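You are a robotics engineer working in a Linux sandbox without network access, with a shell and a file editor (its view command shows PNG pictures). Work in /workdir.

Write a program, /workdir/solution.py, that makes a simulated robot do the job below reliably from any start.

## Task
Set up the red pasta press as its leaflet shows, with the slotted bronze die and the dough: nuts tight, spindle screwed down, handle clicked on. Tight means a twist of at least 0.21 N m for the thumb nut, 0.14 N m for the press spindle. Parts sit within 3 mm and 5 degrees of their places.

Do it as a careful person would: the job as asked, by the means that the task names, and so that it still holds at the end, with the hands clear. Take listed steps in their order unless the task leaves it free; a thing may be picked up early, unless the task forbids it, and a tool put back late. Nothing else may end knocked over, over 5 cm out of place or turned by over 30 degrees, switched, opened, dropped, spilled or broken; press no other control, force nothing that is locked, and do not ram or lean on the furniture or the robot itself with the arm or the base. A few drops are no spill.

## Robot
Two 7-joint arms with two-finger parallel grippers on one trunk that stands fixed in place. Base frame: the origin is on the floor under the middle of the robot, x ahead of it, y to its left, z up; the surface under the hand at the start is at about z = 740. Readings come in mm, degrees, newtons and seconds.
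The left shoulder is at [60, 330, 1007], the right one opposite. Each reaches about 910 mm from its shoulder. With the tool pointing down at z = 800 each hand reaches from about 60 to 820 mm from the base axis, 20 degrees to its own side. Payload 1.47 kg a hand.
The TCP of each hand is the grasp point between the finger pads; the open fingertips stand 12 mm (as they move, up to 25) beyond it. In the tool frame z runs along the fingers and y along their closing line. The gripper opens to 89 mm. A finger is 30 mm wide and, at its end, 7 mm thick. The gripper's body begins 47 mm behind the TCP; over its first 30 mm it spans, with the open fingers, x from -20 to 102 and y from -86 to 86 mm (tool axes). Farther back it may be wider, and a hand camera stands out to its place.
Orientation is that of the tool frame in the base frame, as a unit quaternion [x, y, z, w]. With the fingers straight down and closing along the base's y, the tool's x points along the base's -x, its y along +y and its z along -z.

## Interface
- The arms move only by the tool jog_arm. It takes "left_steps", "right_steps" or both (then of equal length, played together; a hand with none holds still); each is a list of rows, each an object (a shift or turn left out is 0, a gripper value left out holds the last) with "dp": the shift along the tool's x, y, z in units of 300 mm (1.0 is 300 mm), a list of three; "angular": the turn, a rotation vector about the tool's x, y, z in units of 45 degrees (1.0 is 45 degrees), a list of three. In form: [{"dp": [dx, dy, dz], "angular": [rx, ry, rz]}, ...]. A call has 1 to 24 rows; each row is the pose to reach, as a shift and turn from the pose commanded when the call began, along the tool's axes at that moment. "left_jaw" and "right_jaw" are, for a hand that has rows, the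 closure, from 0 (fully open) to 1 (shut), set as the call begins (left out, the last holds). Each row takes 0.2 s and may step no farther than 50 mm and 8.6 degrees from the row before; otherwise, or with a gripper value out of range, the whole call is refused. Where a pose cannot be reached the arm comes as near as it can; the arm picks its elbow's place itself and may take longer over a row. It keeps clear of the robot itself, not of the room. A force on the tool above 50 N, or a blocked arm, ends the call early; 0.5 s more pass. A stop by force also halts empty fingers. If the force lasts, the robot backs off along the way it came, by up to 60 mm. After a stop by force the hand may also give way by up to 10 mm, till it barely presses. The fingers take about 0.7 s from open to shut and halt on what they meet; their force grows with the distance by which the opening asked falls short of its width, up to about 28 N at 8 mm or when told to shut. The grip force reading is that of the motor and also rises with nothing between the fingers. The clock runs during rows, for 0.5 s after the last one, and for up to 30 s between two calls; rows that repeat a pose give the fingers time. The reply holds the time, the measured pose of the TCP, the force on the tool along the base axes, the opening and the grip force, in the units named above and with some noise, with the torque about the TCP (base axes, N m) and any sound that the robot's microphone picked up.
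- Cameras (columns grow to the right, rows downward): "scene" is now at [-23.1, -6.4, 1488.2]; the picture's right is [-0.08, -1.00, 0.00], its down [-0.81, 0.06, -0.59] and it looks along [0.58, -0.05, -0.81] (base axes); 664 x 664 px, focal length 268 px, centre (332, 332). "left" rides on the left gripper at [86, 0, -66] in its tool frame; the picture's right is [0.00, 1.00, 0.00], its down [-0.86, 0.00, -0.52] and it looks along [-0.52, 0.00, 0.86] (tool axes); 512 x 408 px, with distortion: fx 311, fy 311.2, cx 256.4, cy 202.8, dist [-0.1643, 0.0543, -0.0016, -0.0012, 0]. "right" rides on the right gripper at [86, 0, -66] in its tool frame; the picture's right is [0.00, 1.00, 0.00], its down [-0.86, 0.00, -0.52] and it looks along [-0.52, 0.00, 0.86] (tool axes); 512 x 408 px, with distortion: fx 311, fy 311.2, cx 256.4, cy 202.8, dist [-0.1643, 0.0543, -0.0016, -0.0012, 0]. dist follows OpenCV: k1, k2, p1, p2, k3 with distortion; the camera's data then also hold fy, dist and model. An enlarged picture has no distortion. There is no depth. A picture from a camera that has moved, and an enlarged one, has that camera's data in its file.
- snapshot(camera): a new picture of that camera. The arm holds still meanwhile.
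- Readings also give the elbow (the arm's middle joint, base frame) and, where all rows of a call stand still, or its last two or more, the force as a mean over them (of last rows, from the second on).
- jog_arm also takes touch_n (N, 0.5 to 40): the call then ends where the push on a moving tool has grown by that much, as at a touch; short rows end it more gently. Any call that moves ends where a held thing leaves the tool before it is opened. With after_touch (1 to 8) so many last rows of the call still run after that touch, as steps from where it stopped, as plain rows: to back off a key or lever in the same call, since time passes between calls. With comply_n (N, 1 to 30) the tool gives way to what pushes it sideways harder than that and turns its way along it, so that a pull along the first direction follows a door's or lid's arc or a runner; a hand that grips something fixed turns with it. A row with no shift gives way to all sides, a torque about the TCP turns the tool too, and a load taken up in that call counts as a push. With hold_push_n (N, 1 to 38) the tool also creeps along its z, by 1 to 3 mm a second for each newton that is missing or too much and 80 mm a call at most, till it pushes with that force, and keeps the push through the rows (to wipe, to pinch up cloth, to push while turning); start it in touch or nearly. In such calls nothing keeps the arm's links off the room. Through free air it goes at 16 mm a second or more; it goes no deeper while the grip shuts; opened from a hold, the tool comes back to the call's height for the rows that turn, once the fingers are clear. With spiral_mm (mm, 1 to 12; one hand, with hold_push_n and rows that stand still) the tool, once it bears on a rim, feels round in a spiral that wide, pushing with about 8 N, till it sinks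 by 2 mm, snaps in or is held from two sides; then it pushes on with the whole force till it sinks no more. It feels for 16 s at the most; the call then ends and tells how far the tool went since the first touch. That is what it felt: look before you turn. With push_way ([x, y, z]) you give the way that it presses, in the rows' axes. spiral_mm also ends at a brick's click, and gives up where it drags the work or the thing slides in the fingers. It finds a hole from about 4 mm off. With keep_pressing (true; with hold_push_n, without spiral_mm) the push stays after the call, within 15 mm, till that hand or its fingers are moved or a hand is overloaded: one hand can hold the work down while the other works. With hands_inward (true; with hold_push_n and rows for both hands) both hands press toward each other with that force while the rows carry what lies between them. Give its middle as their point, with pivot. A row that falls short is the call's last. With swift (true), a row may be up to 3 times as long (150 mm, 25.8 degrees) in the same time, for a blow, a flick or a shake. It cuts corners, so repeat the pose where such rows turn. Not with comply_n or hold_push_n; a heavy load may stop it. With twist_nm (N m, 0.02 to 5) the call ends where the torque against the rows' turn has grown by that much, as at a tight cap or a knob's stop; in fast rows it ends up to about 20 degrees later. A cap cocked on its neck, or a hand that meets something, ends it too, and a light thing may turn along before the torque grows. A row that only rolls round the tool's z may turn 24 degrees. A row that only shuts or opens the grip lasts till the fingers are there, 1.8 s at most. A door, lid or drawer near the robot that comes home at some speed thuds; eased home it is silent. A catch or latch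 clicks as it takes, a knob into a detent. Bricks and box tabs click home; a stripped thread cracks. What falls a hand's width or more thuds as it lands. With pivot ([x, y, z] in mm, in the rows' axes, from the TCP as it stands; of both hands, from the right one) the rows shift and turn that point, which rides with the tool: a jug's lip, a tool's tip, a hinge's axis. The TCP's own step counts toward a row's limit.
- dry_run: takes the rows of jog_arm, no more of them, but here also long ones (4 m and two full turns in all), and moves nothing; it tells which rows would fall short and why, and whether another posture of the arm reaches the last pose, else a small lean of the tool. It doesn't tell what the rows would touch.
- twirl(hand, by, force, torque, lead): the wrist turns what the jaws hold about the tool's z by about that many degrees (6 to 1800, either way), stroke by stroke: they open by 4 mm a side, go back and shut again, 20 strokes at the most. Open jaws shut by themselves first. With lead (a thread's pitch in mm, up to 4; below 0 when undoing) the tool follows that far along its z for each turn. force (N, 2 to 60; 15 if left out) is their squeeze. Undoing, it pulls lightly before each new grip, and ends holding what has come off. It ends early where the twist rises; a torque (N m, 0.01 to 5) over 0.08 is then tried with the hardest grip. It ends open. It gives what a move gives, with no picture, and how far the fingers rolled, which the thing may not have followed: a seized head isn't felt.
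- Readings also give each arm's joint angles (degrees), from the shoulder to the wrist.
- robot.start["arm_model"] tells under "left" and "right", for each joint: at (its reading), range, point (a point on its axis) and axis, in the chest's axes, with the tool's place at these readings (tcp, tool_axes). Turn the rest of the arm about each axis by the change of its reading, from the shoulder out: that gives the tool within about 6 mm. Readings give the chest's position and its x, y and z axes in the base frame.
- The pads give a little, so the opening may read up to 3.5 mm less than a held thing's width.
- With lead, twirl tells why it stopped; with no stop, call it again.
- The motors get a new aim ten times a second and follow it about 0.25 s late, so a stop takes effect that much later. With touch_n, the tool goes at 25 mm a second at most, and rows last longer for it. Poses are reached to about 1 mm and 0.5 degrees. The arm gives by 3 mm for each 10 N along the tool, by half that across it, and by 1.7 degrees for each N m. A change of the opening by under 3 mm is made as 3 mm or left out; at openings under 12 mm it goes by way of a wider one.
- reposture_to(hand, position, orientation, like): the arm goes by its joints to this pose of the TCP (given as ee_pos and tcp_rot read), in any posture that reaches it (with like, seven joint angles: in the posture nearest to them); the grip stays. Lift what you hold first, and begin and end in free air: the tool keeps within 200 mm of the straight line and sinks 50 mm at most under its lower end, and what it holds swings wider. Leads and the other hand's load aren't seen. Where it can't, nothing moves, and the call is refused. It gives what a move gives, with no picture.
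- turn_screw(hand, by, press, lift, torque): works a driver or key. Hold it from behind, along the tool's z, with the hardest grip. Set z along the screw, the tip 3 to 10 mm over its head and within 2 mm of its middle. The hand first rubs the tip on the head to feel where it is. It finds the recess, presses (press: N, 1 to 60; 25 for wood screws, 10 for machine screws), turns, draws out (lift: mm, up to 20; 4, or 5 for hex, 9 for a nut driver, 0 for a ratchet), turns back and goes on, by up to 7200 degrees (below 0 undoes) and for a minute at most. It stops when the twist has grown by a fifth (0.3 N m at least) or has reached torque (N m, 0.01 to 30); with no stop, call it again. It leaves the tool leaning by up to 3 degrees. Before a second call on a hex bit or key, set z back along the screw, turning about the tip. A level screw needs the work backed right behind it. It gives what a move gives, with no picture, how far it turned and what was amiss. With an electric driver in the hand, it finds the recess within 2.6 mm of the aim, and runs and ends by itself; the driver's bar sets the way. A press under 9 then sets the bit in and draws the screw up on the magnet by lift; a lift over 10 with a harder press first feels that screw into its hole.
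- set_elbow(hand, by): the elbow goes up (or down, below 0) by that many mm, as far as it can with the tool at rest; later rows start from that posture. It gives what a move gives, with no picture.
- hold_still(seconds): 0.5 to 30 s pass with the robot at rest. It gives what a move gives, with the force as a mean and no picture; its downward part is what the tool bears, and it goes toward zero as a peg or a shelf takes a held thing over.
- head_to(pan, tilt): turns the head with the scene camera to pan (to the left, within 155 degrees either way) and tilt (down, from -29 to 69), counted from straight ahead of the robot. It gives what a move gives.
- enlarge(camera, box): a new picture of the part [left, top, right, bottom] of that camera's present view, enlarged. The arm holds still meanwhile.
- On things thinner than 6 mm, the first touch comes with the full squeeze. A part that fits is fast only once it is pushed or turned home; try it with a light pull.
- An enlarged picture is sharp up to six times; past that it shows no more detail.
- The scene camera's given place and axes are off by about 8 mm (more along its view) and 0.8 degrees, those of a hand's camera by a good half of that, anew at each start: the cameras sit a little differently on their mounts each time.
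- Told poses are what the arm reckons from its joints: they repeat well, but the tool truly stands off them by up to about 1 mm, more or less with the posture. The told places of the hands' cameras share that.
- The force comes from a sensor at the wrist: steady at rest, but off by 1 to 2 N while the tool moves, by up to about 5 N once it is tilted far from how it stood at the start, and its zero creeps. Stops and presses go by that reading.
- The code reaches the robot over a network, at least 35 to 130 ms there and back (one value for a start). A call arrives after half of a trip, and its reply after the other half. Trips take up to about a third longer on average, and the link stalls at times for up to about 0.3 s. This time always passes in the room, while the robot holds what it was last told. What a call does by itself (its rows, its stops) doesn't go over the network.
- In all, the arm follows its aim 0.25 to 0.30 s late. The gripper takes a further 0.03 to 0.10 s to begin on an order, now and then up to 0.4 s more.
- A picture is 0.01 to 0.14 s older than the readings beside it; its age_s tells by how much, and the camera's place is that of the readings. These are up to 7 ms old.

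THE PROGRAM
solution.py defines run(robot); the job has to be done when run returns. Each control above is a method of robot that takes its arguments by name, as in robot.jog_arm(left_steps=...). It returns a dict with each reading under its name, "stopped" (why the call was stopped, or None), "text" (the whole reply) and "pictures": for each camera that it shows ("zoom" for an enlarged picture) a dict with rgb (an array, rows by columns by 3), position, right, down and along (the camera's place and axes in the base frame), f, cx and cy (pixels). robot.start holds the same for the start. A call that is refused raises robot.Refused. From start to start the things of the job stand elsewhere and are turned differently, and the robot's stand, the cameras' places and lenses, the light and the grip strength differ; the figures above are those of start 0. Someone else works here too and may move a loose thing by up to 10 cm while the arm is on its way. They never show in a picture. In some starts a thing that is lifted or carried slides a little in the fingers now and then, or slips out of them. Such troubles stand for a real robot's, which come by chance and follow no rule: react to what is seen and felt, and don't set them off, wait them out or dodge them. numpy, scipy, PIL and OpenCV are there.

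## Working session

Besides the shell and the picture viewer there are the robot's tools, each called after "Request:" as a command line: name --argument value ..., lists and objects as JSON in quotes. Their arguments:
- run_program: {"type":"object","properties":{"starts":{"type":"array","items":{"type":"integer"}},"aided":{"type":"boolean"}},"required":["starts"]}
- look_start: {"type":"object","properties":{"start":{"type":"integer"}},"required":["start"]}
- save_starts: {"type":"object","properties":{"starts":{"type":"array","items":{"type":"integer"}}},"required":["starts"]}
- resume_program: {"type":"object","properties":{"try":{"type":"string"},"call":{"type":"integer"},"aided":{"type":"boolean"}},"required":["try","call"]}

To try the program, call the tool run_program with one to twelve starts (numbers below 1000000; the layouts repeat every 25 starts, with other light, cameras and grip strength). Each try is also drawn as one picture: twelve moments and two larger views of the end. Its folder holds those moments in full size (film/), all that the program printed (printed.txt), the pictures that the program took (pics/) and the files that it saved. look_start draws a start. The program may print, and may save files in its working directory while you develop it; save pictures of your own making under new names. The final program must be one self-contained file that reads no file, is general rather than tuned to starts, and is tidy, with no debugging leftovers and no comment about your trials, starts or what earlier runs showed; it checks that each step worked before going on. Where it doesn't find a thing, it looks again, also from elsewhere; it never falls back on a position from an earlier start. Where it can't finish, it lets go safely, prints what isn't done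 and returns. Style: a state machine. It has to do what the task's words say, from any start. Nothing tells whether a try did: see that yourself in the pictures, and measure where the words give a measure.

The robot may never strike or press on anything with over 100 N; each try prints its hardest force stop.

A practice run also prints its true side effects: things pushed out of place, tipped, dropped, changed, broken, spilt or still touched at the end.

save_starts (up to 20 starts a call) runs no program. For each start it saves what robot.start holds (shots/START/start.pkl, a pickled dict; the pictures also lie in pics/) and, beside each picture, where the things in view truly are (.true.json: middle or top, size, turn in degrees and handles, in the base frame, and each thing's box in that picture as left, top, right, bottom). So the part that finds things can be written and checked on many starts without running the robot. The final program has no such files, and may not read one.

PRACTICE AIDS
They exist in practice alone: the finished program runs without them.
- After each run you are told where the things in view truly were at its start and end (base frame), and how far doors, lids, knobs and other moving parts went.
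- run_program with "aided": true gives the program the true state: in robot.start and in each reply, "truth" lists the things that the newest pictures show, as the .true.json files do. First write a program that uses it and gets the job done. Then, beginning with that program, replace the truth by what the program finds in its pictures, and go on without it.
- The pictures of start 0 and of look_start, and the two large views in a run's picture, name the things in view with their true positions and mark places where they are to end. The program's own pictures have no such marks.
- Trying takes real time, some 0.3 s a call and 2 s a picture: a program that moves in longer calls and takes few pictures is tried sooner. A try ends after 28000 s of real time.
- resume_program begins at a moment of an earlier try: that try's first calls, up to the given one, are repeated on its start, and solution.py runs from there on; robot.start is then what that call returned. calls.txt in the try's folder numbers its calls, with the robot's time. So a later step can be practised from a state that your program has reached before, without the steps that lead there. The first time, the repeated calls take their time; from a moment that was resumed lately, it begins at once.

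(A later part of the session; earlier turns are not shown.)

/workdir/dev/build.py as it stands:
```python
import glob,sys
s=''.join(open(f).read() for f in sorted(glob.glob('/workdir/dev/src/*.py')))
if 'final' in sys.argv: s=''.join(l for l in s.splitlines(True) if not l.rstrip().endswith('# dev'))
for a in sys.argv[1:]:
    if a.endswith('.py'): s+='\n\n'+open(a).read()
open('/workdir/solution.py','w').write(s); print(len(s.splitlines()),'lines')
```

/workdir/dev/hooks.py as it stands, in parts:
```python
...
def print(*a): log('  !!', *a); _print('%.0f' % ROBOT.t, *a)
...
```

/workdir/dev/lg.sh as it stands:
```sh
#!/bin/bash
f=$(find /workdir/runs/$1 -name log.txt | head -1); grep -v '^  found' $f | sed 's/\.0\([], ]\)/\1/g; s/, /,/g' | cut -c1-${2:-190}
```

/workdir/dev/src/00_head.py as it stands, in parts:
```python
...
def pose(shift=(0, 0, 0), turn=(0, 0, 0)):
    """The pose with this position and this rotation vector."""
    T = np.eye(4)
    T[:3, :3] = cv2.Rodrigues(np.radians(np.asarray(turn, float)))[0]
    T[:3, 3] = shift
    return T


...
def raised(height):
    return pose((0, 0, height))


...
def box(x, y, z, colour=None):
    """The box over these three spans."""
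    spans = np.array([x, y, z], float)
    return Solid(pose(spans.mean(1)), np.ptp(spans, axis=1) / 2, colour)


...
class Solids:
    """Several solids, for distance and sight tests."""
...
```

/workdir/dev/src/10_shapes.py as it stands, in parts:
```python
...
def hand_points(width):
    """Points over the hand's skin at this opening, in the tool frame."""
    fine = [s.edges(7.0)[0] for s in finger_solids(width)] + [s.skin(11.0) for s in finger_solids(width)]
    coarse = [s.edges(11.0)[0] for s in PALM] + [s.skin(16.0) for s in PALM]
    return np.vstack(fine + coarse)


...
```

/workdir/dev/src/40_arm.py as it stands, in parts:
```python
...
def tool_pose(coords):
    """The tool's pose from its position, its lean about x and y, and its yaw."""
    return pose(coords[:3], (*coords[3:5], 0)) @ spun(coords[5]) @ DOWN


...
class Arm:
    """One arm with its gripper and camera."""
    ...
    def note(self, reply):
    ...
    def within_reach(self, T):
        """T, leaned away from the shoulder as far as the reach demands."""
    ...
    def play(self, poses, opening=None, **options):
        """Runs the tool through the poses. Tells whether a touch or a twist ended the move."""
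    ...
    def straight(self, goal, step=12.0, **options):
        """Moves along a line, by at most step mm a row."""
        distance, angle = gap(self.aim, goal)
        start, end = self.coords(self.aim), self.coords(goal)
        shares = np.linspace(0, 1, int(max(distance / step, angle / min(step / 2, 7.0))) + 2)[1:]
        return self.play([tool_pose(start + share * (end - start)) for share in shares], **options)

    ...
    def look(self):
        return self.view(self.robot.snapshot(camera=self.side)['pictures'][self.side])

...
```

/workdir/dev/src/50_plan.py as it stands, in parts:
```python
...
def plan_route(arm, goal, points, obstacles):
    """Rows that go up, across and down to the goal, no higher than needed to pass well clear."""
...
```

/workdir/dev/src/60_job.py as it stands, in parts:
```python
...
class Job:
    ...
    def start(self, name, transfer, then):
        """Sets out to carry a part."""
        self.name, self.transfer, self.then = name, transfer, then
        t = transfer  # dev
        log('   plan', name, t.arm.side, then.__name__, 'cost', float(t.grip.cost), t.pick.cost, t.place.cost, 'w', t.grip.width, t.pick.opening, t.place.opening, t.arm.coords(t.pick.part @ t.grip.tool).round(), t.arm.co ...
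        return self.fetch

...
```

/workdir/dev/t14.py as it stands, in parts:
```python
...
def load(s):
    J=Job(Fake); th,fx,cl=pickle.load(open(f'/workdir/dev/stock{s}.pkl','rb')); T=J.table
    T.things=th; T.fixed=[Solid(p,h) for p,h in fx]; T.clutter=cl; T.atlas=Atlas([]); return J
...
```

```bash
cd /workdir/dev; for s in 0 1 2; do echo "=== $s"; ./lg.sh 019_start$s 170 | head -90; done
```

```text
=== 0
0 survey die  [call 0]
  cameras [1.84,5.75,-2.57,0.3,-0.32,-0.06] [2.56,2.11,2.26,0.13,0.3,-0.19] [638.97,40.11,740] 90.12
61.9 make_room die  [call 32]
61.9 choose die  [call 32]
   plan die left seat cost 0 0.01 1.7 w 50 66 66 [589,172,770,0,-0,161] [639,40,844,0,0,120]
61.9 fetch die  [call 32]
   look 0.37 [0.38,-0.34,0] [0,0,0]
   grasp 0.68 w 48.3 27.8 [-0.6,-0.1,0.3]
110.5 seat die  [call 41]
   in hand 0.28 [0.97,0.74,-0.51] [0.11,-0.42,0] w 48.3 [-0.1,0.1,-2.3]
   seat (0,0) [0.11,-0.46] True short 0.81 [0.3,-0.2,-1.9]
128.3 fasten die  [call 51]
128.3 check die  [call 51]
   check 0.28 [0.27,-0.46,0] -0.0
130.3 choose die  [call 54]
   plan barrel left seat cost 0 0.01 0.08 w 50 66 66 [671,191,799,0,-0,171] [639,40,881,0,0,130]
130.3 fetch barrel  [call 54]
   look 0.27 [0.6,0.02,-0] [-0,-0,0]
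   grasp 0.31 w 48.6 27.9 [0.8,0.6,2]
143.4 seat barrel  [call 61]
   in hand 0.25 [-0.45,0.29,0.53] [0.02,2.23,-0] w 48.6 [0.2,-0.3,-2.5]
   seat (0,0) [0.27,0.33] True short 0.4 [0,-0.4,-1.6]
161.6 fasten barrel  [call 71]
161.6 check barrel  [call 71]
   check 0.26 [0.86,0.44,-0] 0.0
163.6 choose barrel  [call 74]
   plan dough left seat cost 0 4.35 0.01 w 39 55 55 [715,64,796,0,-0,161] [640,40,924,0,0,150]
163.6 fetch dough  [call 74]
   look 0.22 [0.26,-0.44,-0] [0,-0,0]
   grasp 1.1 w 35 3.4 [1.2,-0.8,2.8]
177.9 seat dough  [call 81]
   in hand 0.16 [-6.4,-0.08,8.22] [0.01,9.57,-0] w 35 [0,-0.1,-0.6]
183.7 rethink dough  [call 85]
183.7 seat dough  [call 85]
   in hand 0.16 [-1.63,0.24,4.75] [-0.06,-0.09,0.01] w 35 [0,-0.1,-0.7]
188.8 rethink dough  [call 88]
188.8 seat dough  [call 88]
   in hand 0.16 [-0.52,-0.12,1.78] [-0.07,-0.1,0.01] w 35 [0,-0.1,-0.6]
   seat (0,0) [-0.15,-0.14] True short 18.2 [0.1,0.4,0.4]
   in hand 0.16 [0.21,0.28,-0.85] [-0.09,-0.23,0.02] w 35 [0,-0.1,-0.6]
   seat (1.2,0) [-0.49,-0.08] True short 18.03 [-0.1,0.3,0.5]
   in hand 0.16 [-1.04,-0.17,0.29] [-0.07,-0.29,0.01] w 35 [-0.1,0,-0.7]
   seat (-1.2,0) [-0.29,-0.17] True short 16.65 [0.1,0.2,0.3]
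   in hand 0.16 [1.68,0.34,0.91] [-0.01,1.64,0] w 34.6 [0.1,-0.2,-0.4]
   seat (0,1.2) [-0.51,-0.01] True short 15.12 [-0.1,-0.4,-0.4]
   in hand 0.17 [1.75,-0.35,-1.42] [0.11,1.65,-0.02] w 34.6 [0.3,-0.4,-0.5]
   seat (0,-1.2) [-0.38,-0.3] True short 16.18 [0.2,-0.2,-0.4]
   in hand 0.16 [-0.34,-0.17,0.47] [0.13,1.53,-0.03] w 34.6 [-0.1,-0.2,-0.4]
   seat (2.4,0) [-0.16,-0.12] True short 14.54 [0.2,-0.1,-0.3]
   in hand 0.17 [-0.38,-0.07,0.76] [0.11,0.95,-0.03] w 34.6 [0,-0.1,-0.4]
   seat (-2.4,0) [-0.21,-0.38] True short 13.94 [-0.1,0,0]
   in hand 0.16 [-0.34,-0.04,0.04] [0.1,0.78,-0.03] w 34.6 [0.1,-0.2,-0.4]
   seat (1.5,1.5) [-0.24,-0.46] True short 13.98 [0.1,-0.1,-0.4]
   in hand 0.16 [1.11,-0.05,-3.1] [0.07,1.11,-0.02] w 34.6 [0.2,-0.2,-0.4]
   seat (-1.5,-1.5) [-0.14,-0.3] True short 16.6 [-0.2,0.1,0.8]
   in hand 0.18 [0.29,0.21,-2.19] [-0.02,11.22,0.01] w 34.6 [0,-0.4,-0.4]
271 rethink dough  [call 154]
271 seat dough  [call 154]
   in hand 0.15 [4.96,0.27,-11.68] [-0.06,1.95,0.03] w 34.6 [-0.2,0,0]
279.8 rethink dough  [call 158]
  !! dough: it has shifted in the fingers
279.8 recover dough  [call 158]
281.4 put_down dough  [call 159]
   in hand 0.21 [-6.76,-0.09,12] [0.01,-1.62,-0.01] w 34.6 [-0.3,-0.7,0.2]
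302.3 make_room dough  [call 169]
302.3 choose dough  [call 169]
   plan dough left seat cost 0 0.01 0.01 w 39 55 55 [350,116,796,0,0,140] [640,40,924,0,0,150]
302.3 fetch dough  [call 169]
   look 0.26 [5.58,-4.94,-0] [0,-0,0.01]
   grasp 0.16 w 34.6 2.6 [0.4,-0.1,0.6]
314.3 seat dough  [call 176]
   in hand 0.12 [-1.22,0.22,2.73] [-0.02,-0.14,0] w 34.6 [0.2,-0.1,-0.4]
   seat (0,0) [-0.39,0.04] False short 0.07 [0.1,-0.2,-0.3]
330.9 fasten dough  [call 184]
330.9 check dough  [call 184]
   check 0.14 [1.4,-2.5,-0] -0.0
332.7 choose dough  [call 187]
   plan piston left seat cost 0 0.01 0.01 w 20 36 36 [476,146,783,-0,-0,161] [640,40,925,0,0,150]
332.7 fetch piston  [call 187]
   look 0.38 [-0.05,-0.26,0] [0,0,-0]
   grasp 0.38 w 19.8 27.9 [-0.1,0,0.4]
345 seat piston  [call 194]
   in hand 0.23 [0.07,0.39,0.4] [0.02,-0.74,-0] w 19.8 [0,-0.1,0]
   seat (0,0) [-0.58,-0.17] True short 8.21 [0.3,0.1,-0.2]
   in hand 0.24 [-0.19,0.02,-0.06] [0.05,-0.36,0] w 19.8 [0,-0.1,-0.3]
   seat (1.2,0) [-0.68,-0.19] True short 8.06 [0.3,0.1,-1.3]
   in hand 0.23 [0.08,0.06,-0.03] [0.05,-1.57,0] w 19.8 [-0.1,0,-0.4]
   seat (-1.2,0) [-0.86,-0.31] True short 7.82 [-0.8,0.8,0.7]
   in hand 0.22 [0.27,0.02,-0.12] [0.02,-0.15,0] w 19.8 [0.1,0.1,-0.5]
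   seat (0,1.2) [-0.43,-0.58] True short 7.96 [0,0.6,-0.3]
=== 1
0 survey die  [call 0]
  cameras [2.4,2.74,3.87,-0.43,-0.46,0.37] [-2.83,-1.43,-8.98,-0.36,0.14,0.27] [639.44,40.43,740] 89.86
62.7 make_room die  [call 32]
   plan spindle left put_down cost 4 0.62 0.75 w 14 30 30 [714,56,787,5,-3,205] [354,135,788,-6,9,150]
62.7 fetch spindle  [call 32]
   look 0.26 [0.11,-1.26,0] [-0,-0,-0.16]
   grasp 0.49 w 13.9 27.7 [0.3,-0.6,0.4]
112.5 put_down spindle  [call 41]
   in hand 0.26 [-0.06,0,-2.49] [0.1,-0.03,-0.06] w 13.9 [0.3,-0.3,-0.8]
134.1 make_room spindle  [call 52]
134.1 choose spindle  [call 52]
   plan die left seat cost 0 0.01 1.7 w 50 66 66 [620,191,770,0,-0,170] [639,40,844,0,0,120]
134.1 fetch die  [call 52]
   look 0.37 [-0.1,-0.73,0] [0,0,-0]
   grasp 0.72 w 48.4 28.1 [-0.2,-0.4,0.2]
149.5 seat die  [call 60]
   in hand 0.29 [-0.28,0.28,-1.35] [0.09,-0.11,0] w 48.4 [0.3,-0.1,-2.8]
   seat (0,0) [-0.61,0.25] True short 1.66 [0,-0.2,-1.9]
167.8 fasten die  [call 70]
167.8 check die  [call 70]
   check 0.34 [-0.71,0.63,0] -0.0
169.9 choose die  [call 73]
   plan barrel right seat cost 0 0.01 0.06 w 50 66 66 [420,52,799,0,0,231] [639,41,881,-0,0,230]
169.9 fetch barrel  [call 73]
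   look 0.26 [0.51,-0.68,-0] [0,-0,0]
   grasp 0.42 w 48.4 28 [-0.8,0.7,0.4]
189.6 seat barrel  [call 83]
   in hand 0.24 [-0.37,-1.05,-0.01] [-0.18,0.25,-0] w 48.4 [-0.4,-0.3,-2.2]
   seat (0,0) [0.57,0.02] True short -0.38 [-0.3,0.3,-2.2]
207.5 fasten barrel  [call 93]
207.5 check barrel  [call 93]
   check 0.23 [1.6,0.66,-0] 0.0
209.6 choose barrel  [call 96]
   plan dough left seat cost 0 0.01 0.01 w 39 55 55 [719,143,796,0,0,160] [640,42,924,0,0,150]
209.6 fetch dough  [call 96]
   look 0.28 [-0.73,-0.33,-0] [0,-0,0]
   text: ['t: 226.9',"left joints allow a turn about the tool's z of: [180,-200]",'stopped in row 4 (left hand): the held thing left the tool; the commanded pose is now t
   grasp 0.61 w 34.8 2.5 [0.2,-0.1,-0.2]
230.3 seat dough  [call 106]
   in hand 0.16 [-7.74,-0.27,13.31] [0.09,1.06,-0] w 34.8 [0.2,-0.4,-0.9]
237.1 rethink dough  [call 110]
237.1 seat dough  [call 110]
   in hand 0.16 [-1.38,0.5,3.63] [0.04,-1.64,-0] w 34.8 [0.1,-0.1,-0.9]
240.2 rethink dough  [call 113]
240.2 seat dough  [call 113]
   in hand 0.17 [0.61,-0.1,-1.77] [0.05,1.32,-0] w 34.8 [0.2,-0.2,-1]
   seat (0,0) [-0.89,-0.03] True short 13.81 [-0.3,-0.2,-0.2]
   in hand 0.17 [0.44,0.08,-1.09] [0.03,1.25,-0] w 34.8 [0.4,-0.2,-0.9]
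   seat (1.2,0) [-1.04,-0.16] True short 14.04 [0.6,-0.3,-0.7]
   in hand 0.17 [0.42,-0.12,3.02] [0.02,-0.68,-0] w 34.8 [0.2,0,-0.7]
   seat (-1.2,0) [-0.98,0.07] True short 10.72 [0.1,0.3,0.1]
   in hand 0.17 [0.34,0.04,0.2] [0.02,-0.55,-0] w 34.8 [0.4,-0.3,-1]
   seat (0,1.2) [-1,0.04] True short 9.46 [0.1,-0.3,-0.6]
   in hand 0.18 [0.67,-0.04,-1.46] [0.03,-0.44,-0] w 34.8 [0.1,-0.1,-1]
   seat (0,-1.2) [-0.8,0.19] True short 9.85 [-0.2,-0.2,-0.5]
   in hand 0.18 [0.49,0.05,-0.91] [0.01,0.21,0] w 34.8 [0.1,0,-1]
   seat (2.4,0) [-0.99,-0.1] True short 8.86 [0.2,0,-1.1]
   in hand 0.19 [1.42,0.02,-1.17] [-0.01,0.07,0] w 34.8 [0.3,-0.4,-1]
   seat (-2.4,0) [-0.93,-0.02] True short 11.12 [0.1,-0.2,0.2]
   in hand 0.16 [-0.08,-0.09,0.67] [0.01,-1.08,0] w 34.8 [0.3,0.1,-1]
   seat (1.5,1.5) [-0.93,0.06] True short 7.65 [-0.3,0.3,-0.4]
   in hand 0.19 [0.82,0.2,-1.33] [0.08,-0.99,0] w 34.8 [0,-0.1,-0.8]
   seat (-1.5,-1.5) [-0.81,-0.24] True short 8.94 [0.3,-0.1,-0.9]
   in hand 0.16 [1.17,-0.08,-4.68] [0.04,0.03,0] w 34.8 [0.5,-0.3,-0.9]
329.9 rethink dough  [call 179]
329.9 seat dough  [call 179]
   in hand 0.18 [1.05,0.06,-1.34] [0.07,0.69,0] w 34.8 [0.3,0,-0.6]
   seat (0,0) [-0.78,-0.58] True short 2.82 [-0.3,-0.1,-0.5]
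   in hand 0.16 [4.49,0.14,5.5] [-0.03,11.13,0] w 34.8 [-0.1,-0.1,-0.7]
343.1 rethink dough  [call 189]
343.1 seat dough  [call 189]
   in hand 0.16 [5.42,0.52,10.18] [-0.06,11.23,0.02] w 34.8 [0.4,-0.4,-0.7]
348.2 rethink dough  [call 192]
348.2 seat dough  [call 192]
   in hand 0.13 [9.22,-0.1,11.74] [-0.05,-0.6,0.02] w 34.8 [0.1,-0.2,-1]
351.5 rethink dough  [call 195]
351.5 seat dough  [call 195]
   in hand 0.18 [10.23,-0.12,-5.79] [-0.02,11.28,0.01] w 34.8 [-0.3,-0.1,-0.8]
360.8 rethink dough  [call 199]
360.8 seat dough  [call 199]
   in hand 0.12 [2.27,0.21,-4.06] [0.03,-0.12,-0.02] w 34.8 [0.2,-0.1,-0.8]
363.8 rethink dough  [call 202]
363.8 seat dough  [call 202]
   in hand 0.13 [-12.76,-0.2,1.97] [-0.03,-20.56,0.01] w 34.8 [0,0.1,-0.6]
366.2 rethink dough  [call 205]
366.2 seat dough  [call 205]
   in hand 0.17 [7.08,-0.08,0.42] [-0.14,12.14,0.05] w 34.8 [0,0.1,-0.7]
369.6 rethink dough  [call 208]
369.6 seat dough  [call 208]
   in hand 0.16 [9.11,0.08,-1.33] [0.07,18.49,-0.04] w 34.8 [0,0.1,-0.7]
=== 2
0 survey die  [call 0]
  cameras [-7.92,0.81,2.71,0.22,0.22,0.01] [2.57,-0.68,4.76,0.42,-0.17,0.05] [640.43,91.46,740] 89.99
64.3 make_room die  [call 32]
64.3 choose die  [call 32]
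   plan die left seat cost 0 0.01 1.71 w 50 66 66 [590,262,770,0,-0,171] [640,91,844,0,0,120]
64.3 fetch die  [call 32]
   look 0.42 [-0.07,0.1,0] [0,0,0]
   grasp 0.54 w 48.8 28.5 [0.4,0,0.1]
112.2 seat die  [call 40]
   in hand 0.31 [-0.86,-1.04,-0.29] [-0,-0.28,-0] w 48.8 [-0.2,-0.2,-2.7]
   seat (0,0) [0.68,0.26] True short 0.67 [0.1,0.1,-2.6]
130.9 fasten die  [call 50]
130.9 check die  [call 50]
   check 0.03 [1.55,0.27,0] 0.0
  !! die: it does not sit right
133 recover die  [call 53]
136.1 survey die  [call 55]
  in press 0.27 [0.68,0.2,-0.12] [-0.01,-0.01,1]
196.9 fasten die  [call 86]
196.9 check die  [call 86]
   route 35 35 -0.98
  !! die: there is no clear way
196.9 recover die  [call 86]
229.8 survey die  [call 88]
  in press 0.26 [0.63,-0.24,-0.08] [-0.01,-0,1]
295.9 fasten die  [call 120]
295.9 check die  [call 120]
   route 35 35 -0.98
  !! die: there is no clear way
295.9 recover die  [call 120]
328.6 survey die  [call 122]
  in press 0.27 [0.73,0.1,0.06] [-0,-0.01,1]
395 fasten die  [call 154]
395 check die  [call 154]
   route 35 35 -0.98
  !! die: there is no clear way
395 give_up die  [call 154]
  !! Not done: die,barrel,dough,piston,bridge,first nut,second nut,spindle,handle
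```

```bash
cd /workdir/dev; ./lg.sh 019_start0 130 | sed -n '91,125p' | grep -v "in hand"; for s in 4 5; do echo "=== $s"; ./lg.sh 019_start$s 420 | grep -B3 -m2 "joint 1" ; done; ./lg.sh 019_start5 150 | grep -A8 -m1 "plan dough"; python3 - <<'E'
import pickle
s=pickle.load(open('/workdir/shots/0/start.pkl','rb'))
for side in ('left','right'):
    m=s['arm_model'][side]
    for j in (m['joints'] if isinstance(m,dict) and 'joints' in m else m): print(side,j)
E
```

```text
   seat (0,-1.2) [-1.06,-0.94] True short 8.87 [-0.3,0.4,0.5]
   seat (2.4,0) [-1.47,-0.55] True short 6.13 [-0.2,0.2,-2.3]
   seat (-2.4,0) [-2.14,-0.03] True short 13.48 [-0.3,0.4,0.7]
   seat (1.5,1.5) [-2.19,-0] True short 7.29 [1.3,0.1,-0.6]
   seat (-1.5,-1.5) [-1.92,-0.45] True short 12.62 [-0.2,0.3,-0.9]
   seat (1.5,-1.5) [-0.26,-0.53] True short 8.24 [0.1,-0.3,-0.2]
   seat (-1.5,1.5) [-0.87,1.25] True short 13.53 [0.1,0.3,0.6]
  !! piston: it does not go in
436.5 recover piston  [call 271]
437.7 put_down piston  [call 272]
454.6 make_room piston  [call 282]
454.6 choose piston  [call 282]
   plan piston left seat cost 0 0.01 0.01 w 20 36 36 [382,132,783,0,0,150] [640,40,925,0,0,150]
454.6 fetch piston  [call 282]
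   look 0.38 [-0.03,0.83,0] [0,0,0]
   grasp 0.5 w 19.8 28.2 [-0.2,0.3,0.3]
464.9 seat piston  [call 289]
   seat (0,0) [-0.79,0.99] True short 9.33 [0.1,0.2,0.1]
   seat (1.2,0) [-1.19,1.16] True short 6.43 [0.3,0,-1.9]
   seat (-1.2,0) [-1.59,0.95] True short 7.65 [0.4,0,-1]
   seat (0,1.2) [-0.36,0.09] True short 8.07 [0.3,0.4,-0.9]
   seat (0,-1.2) [-0.69,-0.87] True short 7.73 [-0.5,0.4,-0.5]
=== 4
  !! barrel: no hand can get at it
433.9 recover barrel  [call 193]
438.2 survey barrel  [call 195]
   text: ['t: 441.6','right hand out of reach,approached as far as the arm can: row 14 (row 14: joint 1 at its end (1 is at the shoulder); short by 6 mm and 0 degrees)',"right joints allow a turn about the tool's z of: [170,-180]"]
=== 5
576.1 choose dough  [call 250]
   plan dough right seat cost 0.52 0 0.02 w 39 55 55 [573,99,796,0,-0,221] [642,-59,924,-0,0,210]
576.1 fetch dough  [call 250]
   text: ['t: 610.2','right hand out of reach,approached as far as the arm can: row 15 (row 15: joint 1 at its end (1 is at the shoulder); short by 7 mm and 3 degrees)',"right joints allow a turn about the tool's z of: [120,-230]"]
  !! dough: the arm fell short
610.2 recover dough  [call 251]
613 survey dough  [call 253]
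   text: ['t: 613.8','right hand out of reach,approached as far as the arm can: row 1 (row 1: joint 1 at its end (1 is at the shoulder); short by 40 mm and 0 degrees)',"right joints allow a turn about the tool's z of: [120,-230]"]
   plan dough right seat cost 0 0 0.02 w 39 55 55 [573,97,796,0,-0,221] [642,-59,924,-0,0,210]
367.6 fetch dough  [call 160]
   look 0.24 [0.13,1.22,-0] [-0,0,-0]
   text: ['t: 386.0',"right joints allow a turn about the tool's z of: [200,-160]",'stopped in row 4 (right hand): the held thing left the tool; the c
   grasp 0.85 w 33.9 2.1 [0.1,-0.4,-0.3]
  !! dough: the fingers did not shut on it
391.2 recover dough  [call 172]
394 survey dough  [call 174]
  in press 0 [-1.03,-0.31,47.45] [0.05,0.02,1]
left at
left range
left point
left axis
left slides
left tcp
left tool_axes
right at
right range
right point
right axis
right slides
right tcp
right tool_axes
```

```bash
cd /workdir/dev; python3 - <<'E'
import pickle,numpy as np
np.set_printoptions(precision=2,suppress=True,linewidth=200)
s=pickle.load(open('/workdir/shots/0/start.pkl','rb'))
for side in ('left','right'):
    m=s['arm_model'][side]
    for k in ('at','range','point','axis'): print(side,k,np.round(m[k],2).tolist())
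E
cat kin.py | head -50; ls ../runs/019_start5; head -c 600 ../runs/019_start5/calls.txt; ./lg.sh 019_start0 130 | sed -n '126,200p' | grep -v "in hand" | head -40
```

```text
left at [46.88, -20.29, -10.69, 115.62, -3.72, 84.37, -142.78]
left range [[-175.0, 175.0], [-116.0, 118.0], [-175.0, 175.0], [-3.0, 181.0], [-175.0, 175.0], [-95.0, 178.0], [-175.0, 175.0]]
left point [[60.0, 330.0, 0.0], [60.0, 330.0, 0.0], [-9.4, 404.1, 274.8], [30.7, 375.5, 292.7], [311.3, 168.8, 336.0], [311.3, 168.8, 336.0], [371.8, 122.9, 238.9]]
left axis [[0.0, 0.0, -1.0], [0.73, 0.68, 0.0], [0.24, -0.25, -0.94], [0.6, 0.8, -0.06], [-0.79, 0.6, 0.1], [0.6, 0.8, 0.0], [0.0, -0.0, 1.0]]
right at [58.46, -24.05, -20.32, 116.01, -8.12, 86.73, -139.81]
right range [[-175.0, 175.0], [-116.0, 118.0], [-175.0, 175.0], [-3.0, 181.0], [-175.0, 175.0], [-95.0, 178.0], [-175.0, 175.0]]
right point [[60.0, -330.0, 0.0], [60.0, -330.0, 0.0], [-2.4, -431.8, 267.6], [36.6, -403.0, 287.6], [308.0, -187.6, 344.7], [308.0, -187.6, 344.7], [366.0, -138.5, 247.7]]
right axis [[0.0, 0.0, 1.0], [-0.85, 0.52, 0.0], [-0.21, -0.35, 0.91], [-0.63, 0.76, 0.14], [0.76, 0.64, -0.06], [-0.65, 0.76, 0.0], [-0.0, 0.0, -1.0]]
import numpy as np, pickle
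from scipy.spatial.transform import Rotation as Rot
import cv2
class Kin:
    def __init__(s, m, chest):
        s.at=np.radians(m['at']); s.lim=np.radians(m['range']); s.pt=np.array(m['point'])+chest; s.ax=np.array(m['axis']); s.ax/=np.linalg.norm(s.ax,axis=1)[:,None]
        s.tcp=np.array(m['tcp'])+chest; s.R0=np.array(m['tool_axes']).T
    def fk(s,q):
        R=np.eye(3); t=np.zeros(3); P=[];A=[]
        for i in range(7):
            P.append(R@s.pt[i]+t); A.append(R@s.ax[i])
            Ri=cv2.Rodrigues(s.ax[i]*(q[i]-s.at[i]))[0]
            t=t+R@(s.pt[i]-Ri@s.pt[i]); R=R@Ri
        return R@s.tcp+t, R@s.R0, np.array(P), np.array(A)
    def ik(s,p,R,q,it=60):
        q=np.array(q,float)
        for k in range(it):
            p0,R0,P,A=s.fk(q)
            e=np.r_[p-p0, 200*cv2.Rodrigues(R@R0.T)[0].ravel()]
            if np.linalg.norm(e)<0.2: break
            J=np.r_[np.cross(A,p0-P).T,200*A.T]
            dq=J.T@np.linalg.solve(J@J.T+25*np.eye(6),e)
            dq*=min(1,0.3/np.abs(dq).max())
            q=np.clip(q+dq,s.lim[:,0],s.lim[:,1])
        return q,np.linalg.norm(e)
calls.txt
film
film.png
log.txt
pics
printed.txt
rec.pkl
solution.py
1 4.7 s jog_arm
2 7.5 s jog_arm
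3 9.5 s jog_arm
4 9.5 s snapshot
5 13.4 s jog_arm
6 13.4 s snapshot
7 17.5 s jog_arm
8 17.5 s snapshot
9 20.4 s jog_arm
10 20.4 s snapshot
11 22.6 s jog_arm
12 22.7 s snapshot
13 25.1 s jog_arm
14 25.1 s snapshot
15 29.8 s jog_arm
16 29.8 s snapshot
17 34.3 s jog_arm
18 38.9 s jog_arm
19 41.3 s jog_arm
20 41.4 s snapshot
21 45.2 s jog_arm
22 45.2 s snapshot
23 49.3 s jog_arm
24 49.4 s snapshot
25 52.2 s jog_arm
26 52.2 s snapshot
27 54.5 s jog_arm
28 54.5 s snapshot
29 57.0 s jog_arm
30 57.0 s snapshot
31 61.6 s jog_arm
32 61.7 s snapshot
33 96.1 s jog_arm
34 10   seat (2.4,0) [-0.14,-0.52] True short 8.11 [0.6,-0.4,-0.3]
   seat (-2.4,0) [-2.06,0.31] True short 7.52 [0,0,-0.6]
   seat (1.5,1.5) [-0.25,-0.3] True short 6.41 [0.2,0.3,-2.5]
   seat (-1.5,-1.5) [-1.55,-0.35] True short 7.8 [-0.4,0.4,0.3]
   seat (1.5,-1.5) [-0.07,0.27] True short 8.11 [0,-0.2,-0.4]
   seat (-1.5,1.5) [-0.04,0.82] True short 13.37 [-0.3,0.3,0.3]
  !! piston: it does not go in
560.3 recover piston  [call 368]
561.5 put_down piston  [call 369]
578.3 make_room piston  [call 379]
578.3 choose piston  [call 379]
   plan piston left seat cost 0.52 0.01 0.01 w 20 36 36 [382,132,783,0,0,150] [640,40,925,0,0,150]
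578.3 fetch piston  [call 379]
   look 0.38 [1.08,0.09,0] [0,0,0]
   grasp 0.75 w 19.8 28.4 [0.2,0.2,0.6]
588.3 seat piston  [call 386]
   seat (0,0) [0,-0.76] True short 8.1 [-0.5,0.6,0.3]
   seat (1.2,0) [-0.29,-0.61] True short 6.59 [-0.1,0.2,-2.6]
   seat (-1.2,0) [-0.94,-0.29] True short 8.19 [-0.2,0.5,-1.5]
   seat (0,1.2) [-0.1,-0.49] True short 8.46 [0.6,0.2,-2]
   seat (0,-1.2) [-0.99,-1.01] True short 8.71 [0.3,0.2,0.4]
   seat (2.4,0) [-1.04,-0.39] True short 7.02 [0.5,-0.1,-0.9]
   seat (-2.4,0) [-1.93,0.01] True short 13.62 [0,0.1,0.4]
   seat (1.5,1.5) [-1.81,-0.14] True short 8.21 [1.7,0.3,-0.8]
   seat (-1.5,-1.5) [-1.68,-0.55] True short 13.31 [-0.6,0.4,0.3]
   seat (1.5,-1.5) [-1.92,-0.22] True short 0.18 [0.1,0.2,0.3]
676.5 fasten piston  [call 459]
676.5 check piston  [call 459]
   check 0.3 [-1.72,1.53,0] 0.0
678.3 choose piston  [call 462]
   plan bridge left seat cost 0 0.23 0.21 w 28 44 44 [376,-6,767,0,-0,204] [639,40,942,0,0,90]
678.3 fetch bridge  [call 462]
   look -0 [-4.44,5.77,0] [0,-0,0.06]
  !! bridge: it is not where it was
683.5 recover bridge  [call 465]
686.5 survey bridge  [call 467]
  in press 0.01 [0.19,0.04,-0.76] [0.03,0.02,1]
749.6 make_room bridge  [call 499]
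749.6 choose bridge  [call 499]
   plan bridge left seat cost 0 0.2 0.21 w 28 44 44 [373,46,767,0,-0,198] [639,40,942,0,0,90]
```

```bash
cd /workdir/dev; sed -n '194,204p' ../runs/019_start0/calls.txt | tr '\n' ';'; cat > exp.py <<'E'
def run(robot):
    r=robot.hold_still(seconds=0.5)
    robot.start.setdefault('chest position', r['chest position'])
    L,R=Arm(robot,'left'),Arm(robot,'right')
    def st(a,tag): print(tag,a.tcp[:3,3].round(1),a.force,a.torque,a.width)
    if L.width<30:
        a=L; st(a,'start')
        for k in range(12):
            a.straight(raised(-1.0)@a.aim); st(a,'push')
            if a.force[2]>15 or a.tcp[2,3]<924.5: break
        for d in ((1,0),(-2,0),(1,1),(0,-2),(0,1)):
            a.straight(pose((*d,0))@a.aim); st(a,'side%s'%(d,))
        a.look()
    else:
        print(r['left_joint angles'],r['right_joint angles'],r['left_elbow'],r['right_elbow'],r['left_ee_pos'],r['right_ee_pos'])
E
python3 build.py exp.py
```

```text
194 345.0 s jog_arm;195 350.4 s jog_arm;196 353.0 s jog_arm;197 353.1 s snapshot;198 353.1 s enlarge;199 354.6 s jog_arm;200 355.8 s jog_arm;201 357.0 s jog_arm;202 359.2 s jog_arm;203 361.0 s jog_arm;204 361.1 s snapshot;1559 lines
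```

Request:
resume_program --try "019_start0" --call 202

```text
start 0: the program ran to its end; ended at 381 s after 19 calls; force stops 0; side effects: pp piston is still touched; picture: runs/020_start0/film.png
truly, at the start (base frame, mm): slotted bronze die middle [590.0, 172.0, 749.0], turned 7.0 degrees; press barrel middle [673.0, 192.0, 777.0], turned -169.0 degrees; pasta dough middle [717.0, 64.0, 765.0], turned -72.0 degrees; press piston middle [477.0, 146.0, 754.0], turned 152.0 degrees; press bridge middle [377.0, -6.0, 747.0], turned 24.0 degrees; thumb nut middle [566.0, -137.0, 773.0], turned 100.0 degrees; thumb nut middle [577.0, -196.0, 773.0], turned 100.0 degrees; press spindle middle [476.0, -170.0, 752.0], turned -179.0 degrees; press handle middle [709.0, -141.0, 781.0], turned -80.0 degrees; four-hole die middle [495.0, 230.0, 749.0], turned -90.0 degrees; smoked duck chunk middle [499.0, 324.0, 762.0], turned 87.0 degrees; smoked duck chunk middle [573.0, 324.0, 762.0], turned 77.0 degrees; press parts block middle [640.0, -154.0, 758.0], turned -80.0 degrees
truly, at the end (base frame, mm): press barrel middle [641.0, 40.0, 860.0], turned 151.0 degrees; press piston middle [641.0, 39.0, 894.0], turned 141.0 degrees; press bridge middle [377.0, -6.0, 747.0], turned 24.0 degrees; thumb nut middle [566.0, -137.0, 773.0], turned 100.0 degrees; thumb nut middle [577.0, -196.0, 773.0], turned 100.0 degrees; press spindle middle [476.0, -170.0, 752.0], turned -179.0 degrees; press handle middle [709.0, -141.0, 781.0], turned -80.0 degrees; pasta press leaflet middle [865.0, 44.0, 873.0], turned -89.0 degrees; press parts block middle [640.0, -154.0, 758.0], turned -80.0 degrees; four-hole die middle [495.0, 230.0, 749.0], turned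 -90.0 degrees; halved shallot middle [647.0, 324.0, 760.0], turned 90.0 degrees; smoked duck chunk middle [573.0, 324.0, 762.0], turned 77.0 degrees; halved shallot middle [721.0, 324.0, 760.0], turned -170.0 degrees; smoked duck chunk middle [499.0, 324.0, 762.0], turned 87.0 degrees; narrow walnut board middle [610.0, 350.0, 745.0], turned -90.0 degrees; smoked duck chunk middle [610.0, 376.0, 762.0], turned 104.0 degrees
start [639.9  40.6 934. ] [ 0.3  0.1 -0.2] [-0.02  0.02  0.  ] 19.8
push [639.9  40.6 934. ] [-0.1  0.2  0.2] [-0.01  0.04 -0.01] 19.8
push [639.9  40.6 934. ] [-0.4  0.1  2.6] [ 0.02  0.03 -0.01] 19.8
push [640.   40.6 932.6] [0.2 0.  2.8] [-0.01  0.03 -0.01] 19.8
push [639.8  41.  931.4] [ 0.2 -0.1  2.7] [ 0.    0.01 -0.01] 19.8
push [639.6  40.5 930.1] [0.3 0.1 2.8] [-0.04  0.01  0.  ] 19.8
push [639.6  40.6 929.8] [0.1 0.1 2.7] [-0.03  0.01  0.  ] 19.8
push [639.7  40.5 928.4] [ 0.2 -0.2  2.5] [-0.01 -0.01 -0.01] 19.8
push [639.6  40.5 927.1] [0.4 0.1 3. ] [-0.03  0.04  0.  ] 19.8
push [639.6  40.5 926.9] [0.1 0.1 2.8] [-0.04  0.01 -0.01] 19.8
push [639.8  40.6 925.6] [ 0.3 -0.1  2.9] [0.   0.03 0.  ] 19.8
push [639.9  40.6 924.9] [-0.3  0.1  3.7] [ 0.04  0.04 -0.01] 19.8
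push [639.7  40.7 924.2] [0.2 0.1 3.2] [-0.01  0.01  0.  ] 19.8
side(1, 0) [640.3  40.4 923.7] [-1.3  0.7  3.8] [0.02 0.09 0.  ] 19.8
side(-2, 0) [639.5  40.7 923.5] [0.4 0.2 2.6] [ 0.02 -0.07 -0.01] 19.8
side(1, 1) [639.5  41.4 923.2] [-1.3  0.3  2.7] [-0.03 -0.02  0.  ] 19.8
side(0, -2) [639.7  40.  923.2] [-0.3  1.8  1.6] [ 0.06 -0.01  0.  ] 19.8
side(0, 1) [639.7  40.5 923.2] [-0.7 -0.2  2.8] [ 0.01 -0.04 -0.02] 19.8
```

Request:
resume_program --try "019_start5" --call 251

```text
start 5: the program ran to its end; ended at 611 s after 1 calls; force stops 0; side effects: none; picture: runs/021_start5/film.png
truly, at the start (base frame, mm): slotted bronze die middle [387.0, -38.0, 749.0], turned -27.0 degrees; press barrel middle [709.0, 76.0, 777.0], turned -27.0 degrees; pasta dough middle [573.0, 97.0, 765.0], turned 24.0 degrees; press piston middle [493.0, -299.0, 754.0], turned -5.0 degrees; press bridge middle [512.0, -63.0, 747.0], turned -66.0 degrees; thumb nut middle [581.0, -214.0, 773.0], turned 78.0 degrees; thumb nut middle [568.0, -272.0, 773.0], turned 78.0 degrees; press spindle middle [734.0, -15.0, 752.0], turned -14.0 degrees; press handle middle [712.0, -273.0, 781.0], turned -102.0 degrees; four-hole die middle [495.0, 130.0, 749.0], turned -90.0 degrees; smoked duck chunk middle [499.0, 224.0, 762.0], turned 87.0 degrees; smoked duck chunk middle [573.0, 224.0, 762.0], turned 77.0 degrees; smoked duck chunk middle [536.0, 276.0, 762.0], turned -103.0 degrees
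truly, at the end (base frame, mm): slotted bronze die middle [640.0, -59.0, 823.0], turned 56.0 degrees; press barrel middle [641.0, -60.0, 859.0], turned -58.0 degrees; pasta dough middle [572.0, 99.0, 765.0], turned 26.0 degrees; press piston middle [493.0, -299.0, 754.0], turned -5.0 degrees; press bridge middle [512.0, -63.0, 747.0], turned -66.0 degrees; thumb nut middle [581.0, -214.0, 773.0], turned 78.0 degrees; thumb nut middle [568.0, -272.0, 773.0], turned 78.0 degrees; press spindle middle [734.0, -15.0, 752.0], turned -14.0 degrees; press handle middle [712.0, -273.0, 781.0], turned -102.0 degrees; four-hole die middle [495.0, 130.0, 749.0], turned -90.0 degrees; pasta press leaflet middle [871.0, -35.0, 873.0], turned -90.0 degrees; smoked duck chunk middle [573.0, 224.0, 762.0], turned 77.0 degrees; halved shallot middle [647.0, 224.0, 760.0], turned 90.0 degrees; smoked duck chunk middle [499.0, 224.0, 762.0], turned 87.0 degrees; halved shallot middle [721.0, 224.0, 760.0], turned -170.0 degrees; narrow walnut board middle [610.0, 250.0, 745.0], turned -90.0 degrees
[45.9, -38.2, -34.9, 115.6, -20.6, 96.8, 14.8] [175.3, -54.3, -93.6, 58.5, -58.5, 101.3, 51.7] [-20.9, 457.0, 1264.2] [303.1, -297.0, 1175.1] [380.0, 379.8, 1129.8] [586.7, 9.8, 1064.4]
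```

```bash
cd /workdir/dev; cat > exp.py <<'E'
def run(robot):
    L,R=Arm(robot,'left'),Arm(robot,'right')
    obst=Solids([box((100,1200),(-900,900),(500,900))])
    def go(a,c,tag=''):
        try: a.play(plan_route(a,a.within_reach(tool_pose(c)),hand_points(89),obst)); ok='ok'
        except Trouble as t: ok=str(t)
        print(a.side[0],tag,np.round(c[:3]).astype(int).tolist(),int(c[5]),np.round(a.reply[a.side+'_joint angles']).astype(int).tolist(),np.round(a.reply[a.side+'_elbow']).astype(int).tolist(),ok)
    a=R
    go(L,(380,380,1130,0,0,180))
    seq=[(380,-380,1130,0,0,180),(420,-80,1090,0,0,200),(640,-60,1030,0,0,210),(573,99,1030,0,0,221),(340,0,1030,0,0,200),(720,-270,1030,0,0,180),(380,-380,1130,0,0,180),(573,99,1030,0,0,221),(480,-330,1080,0,0,180)]
    for c in seq[:5]: go(a,c)
    go(a,(480,-330,1080,0,0,180))
    j=a.reply['right_joint angles']
    try:
        r=robot.reposture_to(hand='right',position=a.reply['right_ee_pos'],orientation=a.reply['right_tcp_rot'],like=[-20,10,20,110,0,85,j[6]]); a.note(r); a.aim=a.tcp
        print(r['right_joint angles'],r['right_elbow'],r['t'],r['stopped'],[l for l in r['text'].splitlines() if not l.startswith(('left_','right_','chest','head '))])
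    except robot.Refused as e: print('refused',e)
    for c in seq+seq: go(a,c,'B')
E
python3 build.py exp.py
```

```text
1562 lines
```

Request:
run_program --starts '[5]'

```text
start 5: the program ran to its end; ended at 90 s after 28 calls; force stops 0; side effects: none; picture: runs/022_start5/film.png
truly, at the start (base frame, mm): slotted bronze die middle [387.0, -38.0, 749.0], turned -27.0 degrees; press barrel middle [709.0, 76.0, 777.0], turned -27.0 degrees; pasta dough middle [573.0, 97.0, 765.0], turned 24.0 degrees; press piston middle [493.0, -299.0, 754.0], turned -5.0 degrees; press bridge middle [512.0, -63.0, 747.0], turned -66.0 degrees; thumb nut middle [581.0, -214.0, 773.0], turned 78.0 degrees; thumb nut middle [568.0, -272.0, 773.0], turned 78.0 degrees; press spindle middle [734.0, -15.0, 752.0], turned -14.0 degrees; press handle middle [712.0, -273.0, 781.0], turned -102.0 degrees; four-hole die middle [495.0, 130.0, 749.0], turned -90.0 degrees; smoked duck chunk middle [499.0, 224.0, 762.0], turned 87.0 degrees; smoked duck chunk middle [573.0, 224.0, 762.0], turned 77.0 degrees; smoked duck chunk middle [536.0, 276.0, 762.0], turned -103.0 degrees
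truly, at the end (base frame, mm): slotted bronze die middle [387.0, -38.0, 749.0], turned -27.0 degrees; press barrel middle [709.0, 76.0, 777.0], turned -27.0 degrees; pasta dough middle [573.0, 97.0, 765.0], turned 24.0 degrees; press piston middle [493.0, -299.0, 754.0], turned -5.0 degrees; press bridge middle [512.0, -63.0, 747.0], turned -66.0 degrees; thumb nut middle [581.0, -214.0, 773.0], turned 78.0 degrees; thumb nut middle [568.0, -272.0, 773.0], turned 78.0 degrees; press spindle middle [734.0, -15.0, 752.0], turned -14.0 degrees; press handle middle [712.0, -273.0, 781.0], turned -102.0 degrees; press parts block middle [643.0, -258.0, 758.0], turned -102.0 degrees; napkin middle [682.0, -453.0, 757.0], its own corners [[725.0, -427.0, 741.0], [776.0, -490.0, 741.0], [660.0, -518.0, 741.0], [616.0, -365.0, 741.0]], 27% lying open; smoked duck chunk middle [536.0, 276.0, 762.0], turned -103.0 degrees; smoked duck chunk middle [499.0, 224.0, 762.0], turned 87.0 degrees; smoked duck chunk middle [573.0, 224.0, 762.0], turned 77.0 degrees; smoked duck chunk middle [610.0, 276.0, 762.0], turned 104.0 degrees; small enamel pan middle [610.0, 450.0, 762.0], turned -90.0 degrees
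l  [380, 380, 1130] 180 [-3, -28, -4, 117, -2, 92, -7] [-34, 330, 1290] ok
r  [380, -380, 1130] 180 [24, -32, -22, 116, -11, 93, 4] [-35, -393, 1282] ok
r  [420, -80, 1090] 200 [36, -8, -1, 105, 0, 83, 15] [71, -323, 1304] ok
r  [640, -60, 1030] 210 [29, 37, -7, 55, 4, 88, -7] [254, -230, 1209] ok
r  [573, 99, 1030] 221 [41, 49, -2, 35, 2, 95, -2] [255, -165, 1160] ok
r  [340, 0, 1030] 200 [49, -9, 1, 116, 0, 73, 29] [64, -325, 1305] ok
r  [480, -330, 1080] 180 [30, -13, -27, 110, -6, 81, 5] [56, -360, 1303] ok
[-3.4, -11.2, 3.0, 110.6, 0.6, 80.8, -0.5] [55.0, -326.9, 1305.0] 31.1 None ['t: 31.1']
r B [380, -380, 1130] 180 [-6, -28, -2, 117, -1, 92, -8] [-32, -323, 1290] ok
r B [420, -80, 1090] 200 [9, -8, 24, 105, 4, 83, 12] [61, -309, 1304] ok
r B [640, -60, 1030] 210 [14, 38, 21, 55, -12, 89, 1] [269, -260, 1207] ok
r B [573, 99, 1030] 221 [32, 49, 22, 36, -17, 95, 4] [264, -178, 1162] ok
r B [340, 0, 1030] 200 [19, -10, 29, 116, 5, 73, 26] [46, -308, 1304] ok
r B [720, -270, 1030] 180 [2, 46, 8, 40, -6, 94, 7] [307, -315, 1173] ok
r B [380, -380, 1130] 180 [-9, -28, 0, 116, 0, 92, -9] [-30, -315, 1290] ok
r B [573, 99, 1030] 221 [31, 49, 25, 37, -19, 95, 5] [265, -181, 1163] ok
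r B [480, -330, 1080] 180 [-9, -12, 8, 111, 2, 81, -1] [51, -321, 1304] ok
r B [380, -380, 1130] 180 [-15, -28, 4, 116, 2, 92, -11] [-28, -303, 1290] ok
r B [420, -80, 1090] 200 [0, -9, 31, 105, 5, 83, 11] [57, -303, 1303] ok
r B [640, -60, 1030] 210 [11, 40, 28, 53, -17, 90, 2] [276, -265, 1201] ok
r B [573, 99, 1030] 221 [30, 49, 28, 37, -21, 95, 6] [266, -182, 1162] ok
r B [340, 0, 1030] 200 [9, -12, 37, 117, 7, 73, 23] [37, -302, 1302] ok
r B [720, -270, 1030] 180 [0, 47, 15, 38, -11, 95, 9] [310, -318, 1168] ok
r B [380, -380, 1130] 180 [-20, -29, 8, 117, 4, 92, -13] [-27, -290, 1289] ok
r B [573, 99, 1030] 221 [29, 50, 31, 36, -24, 96, 6] [269, -182, 1159] ok
r B [480, -330, 1080] 180 [-22, -13, 20, 111, 4, 81, -3] [51, -308, 1304] ok
```

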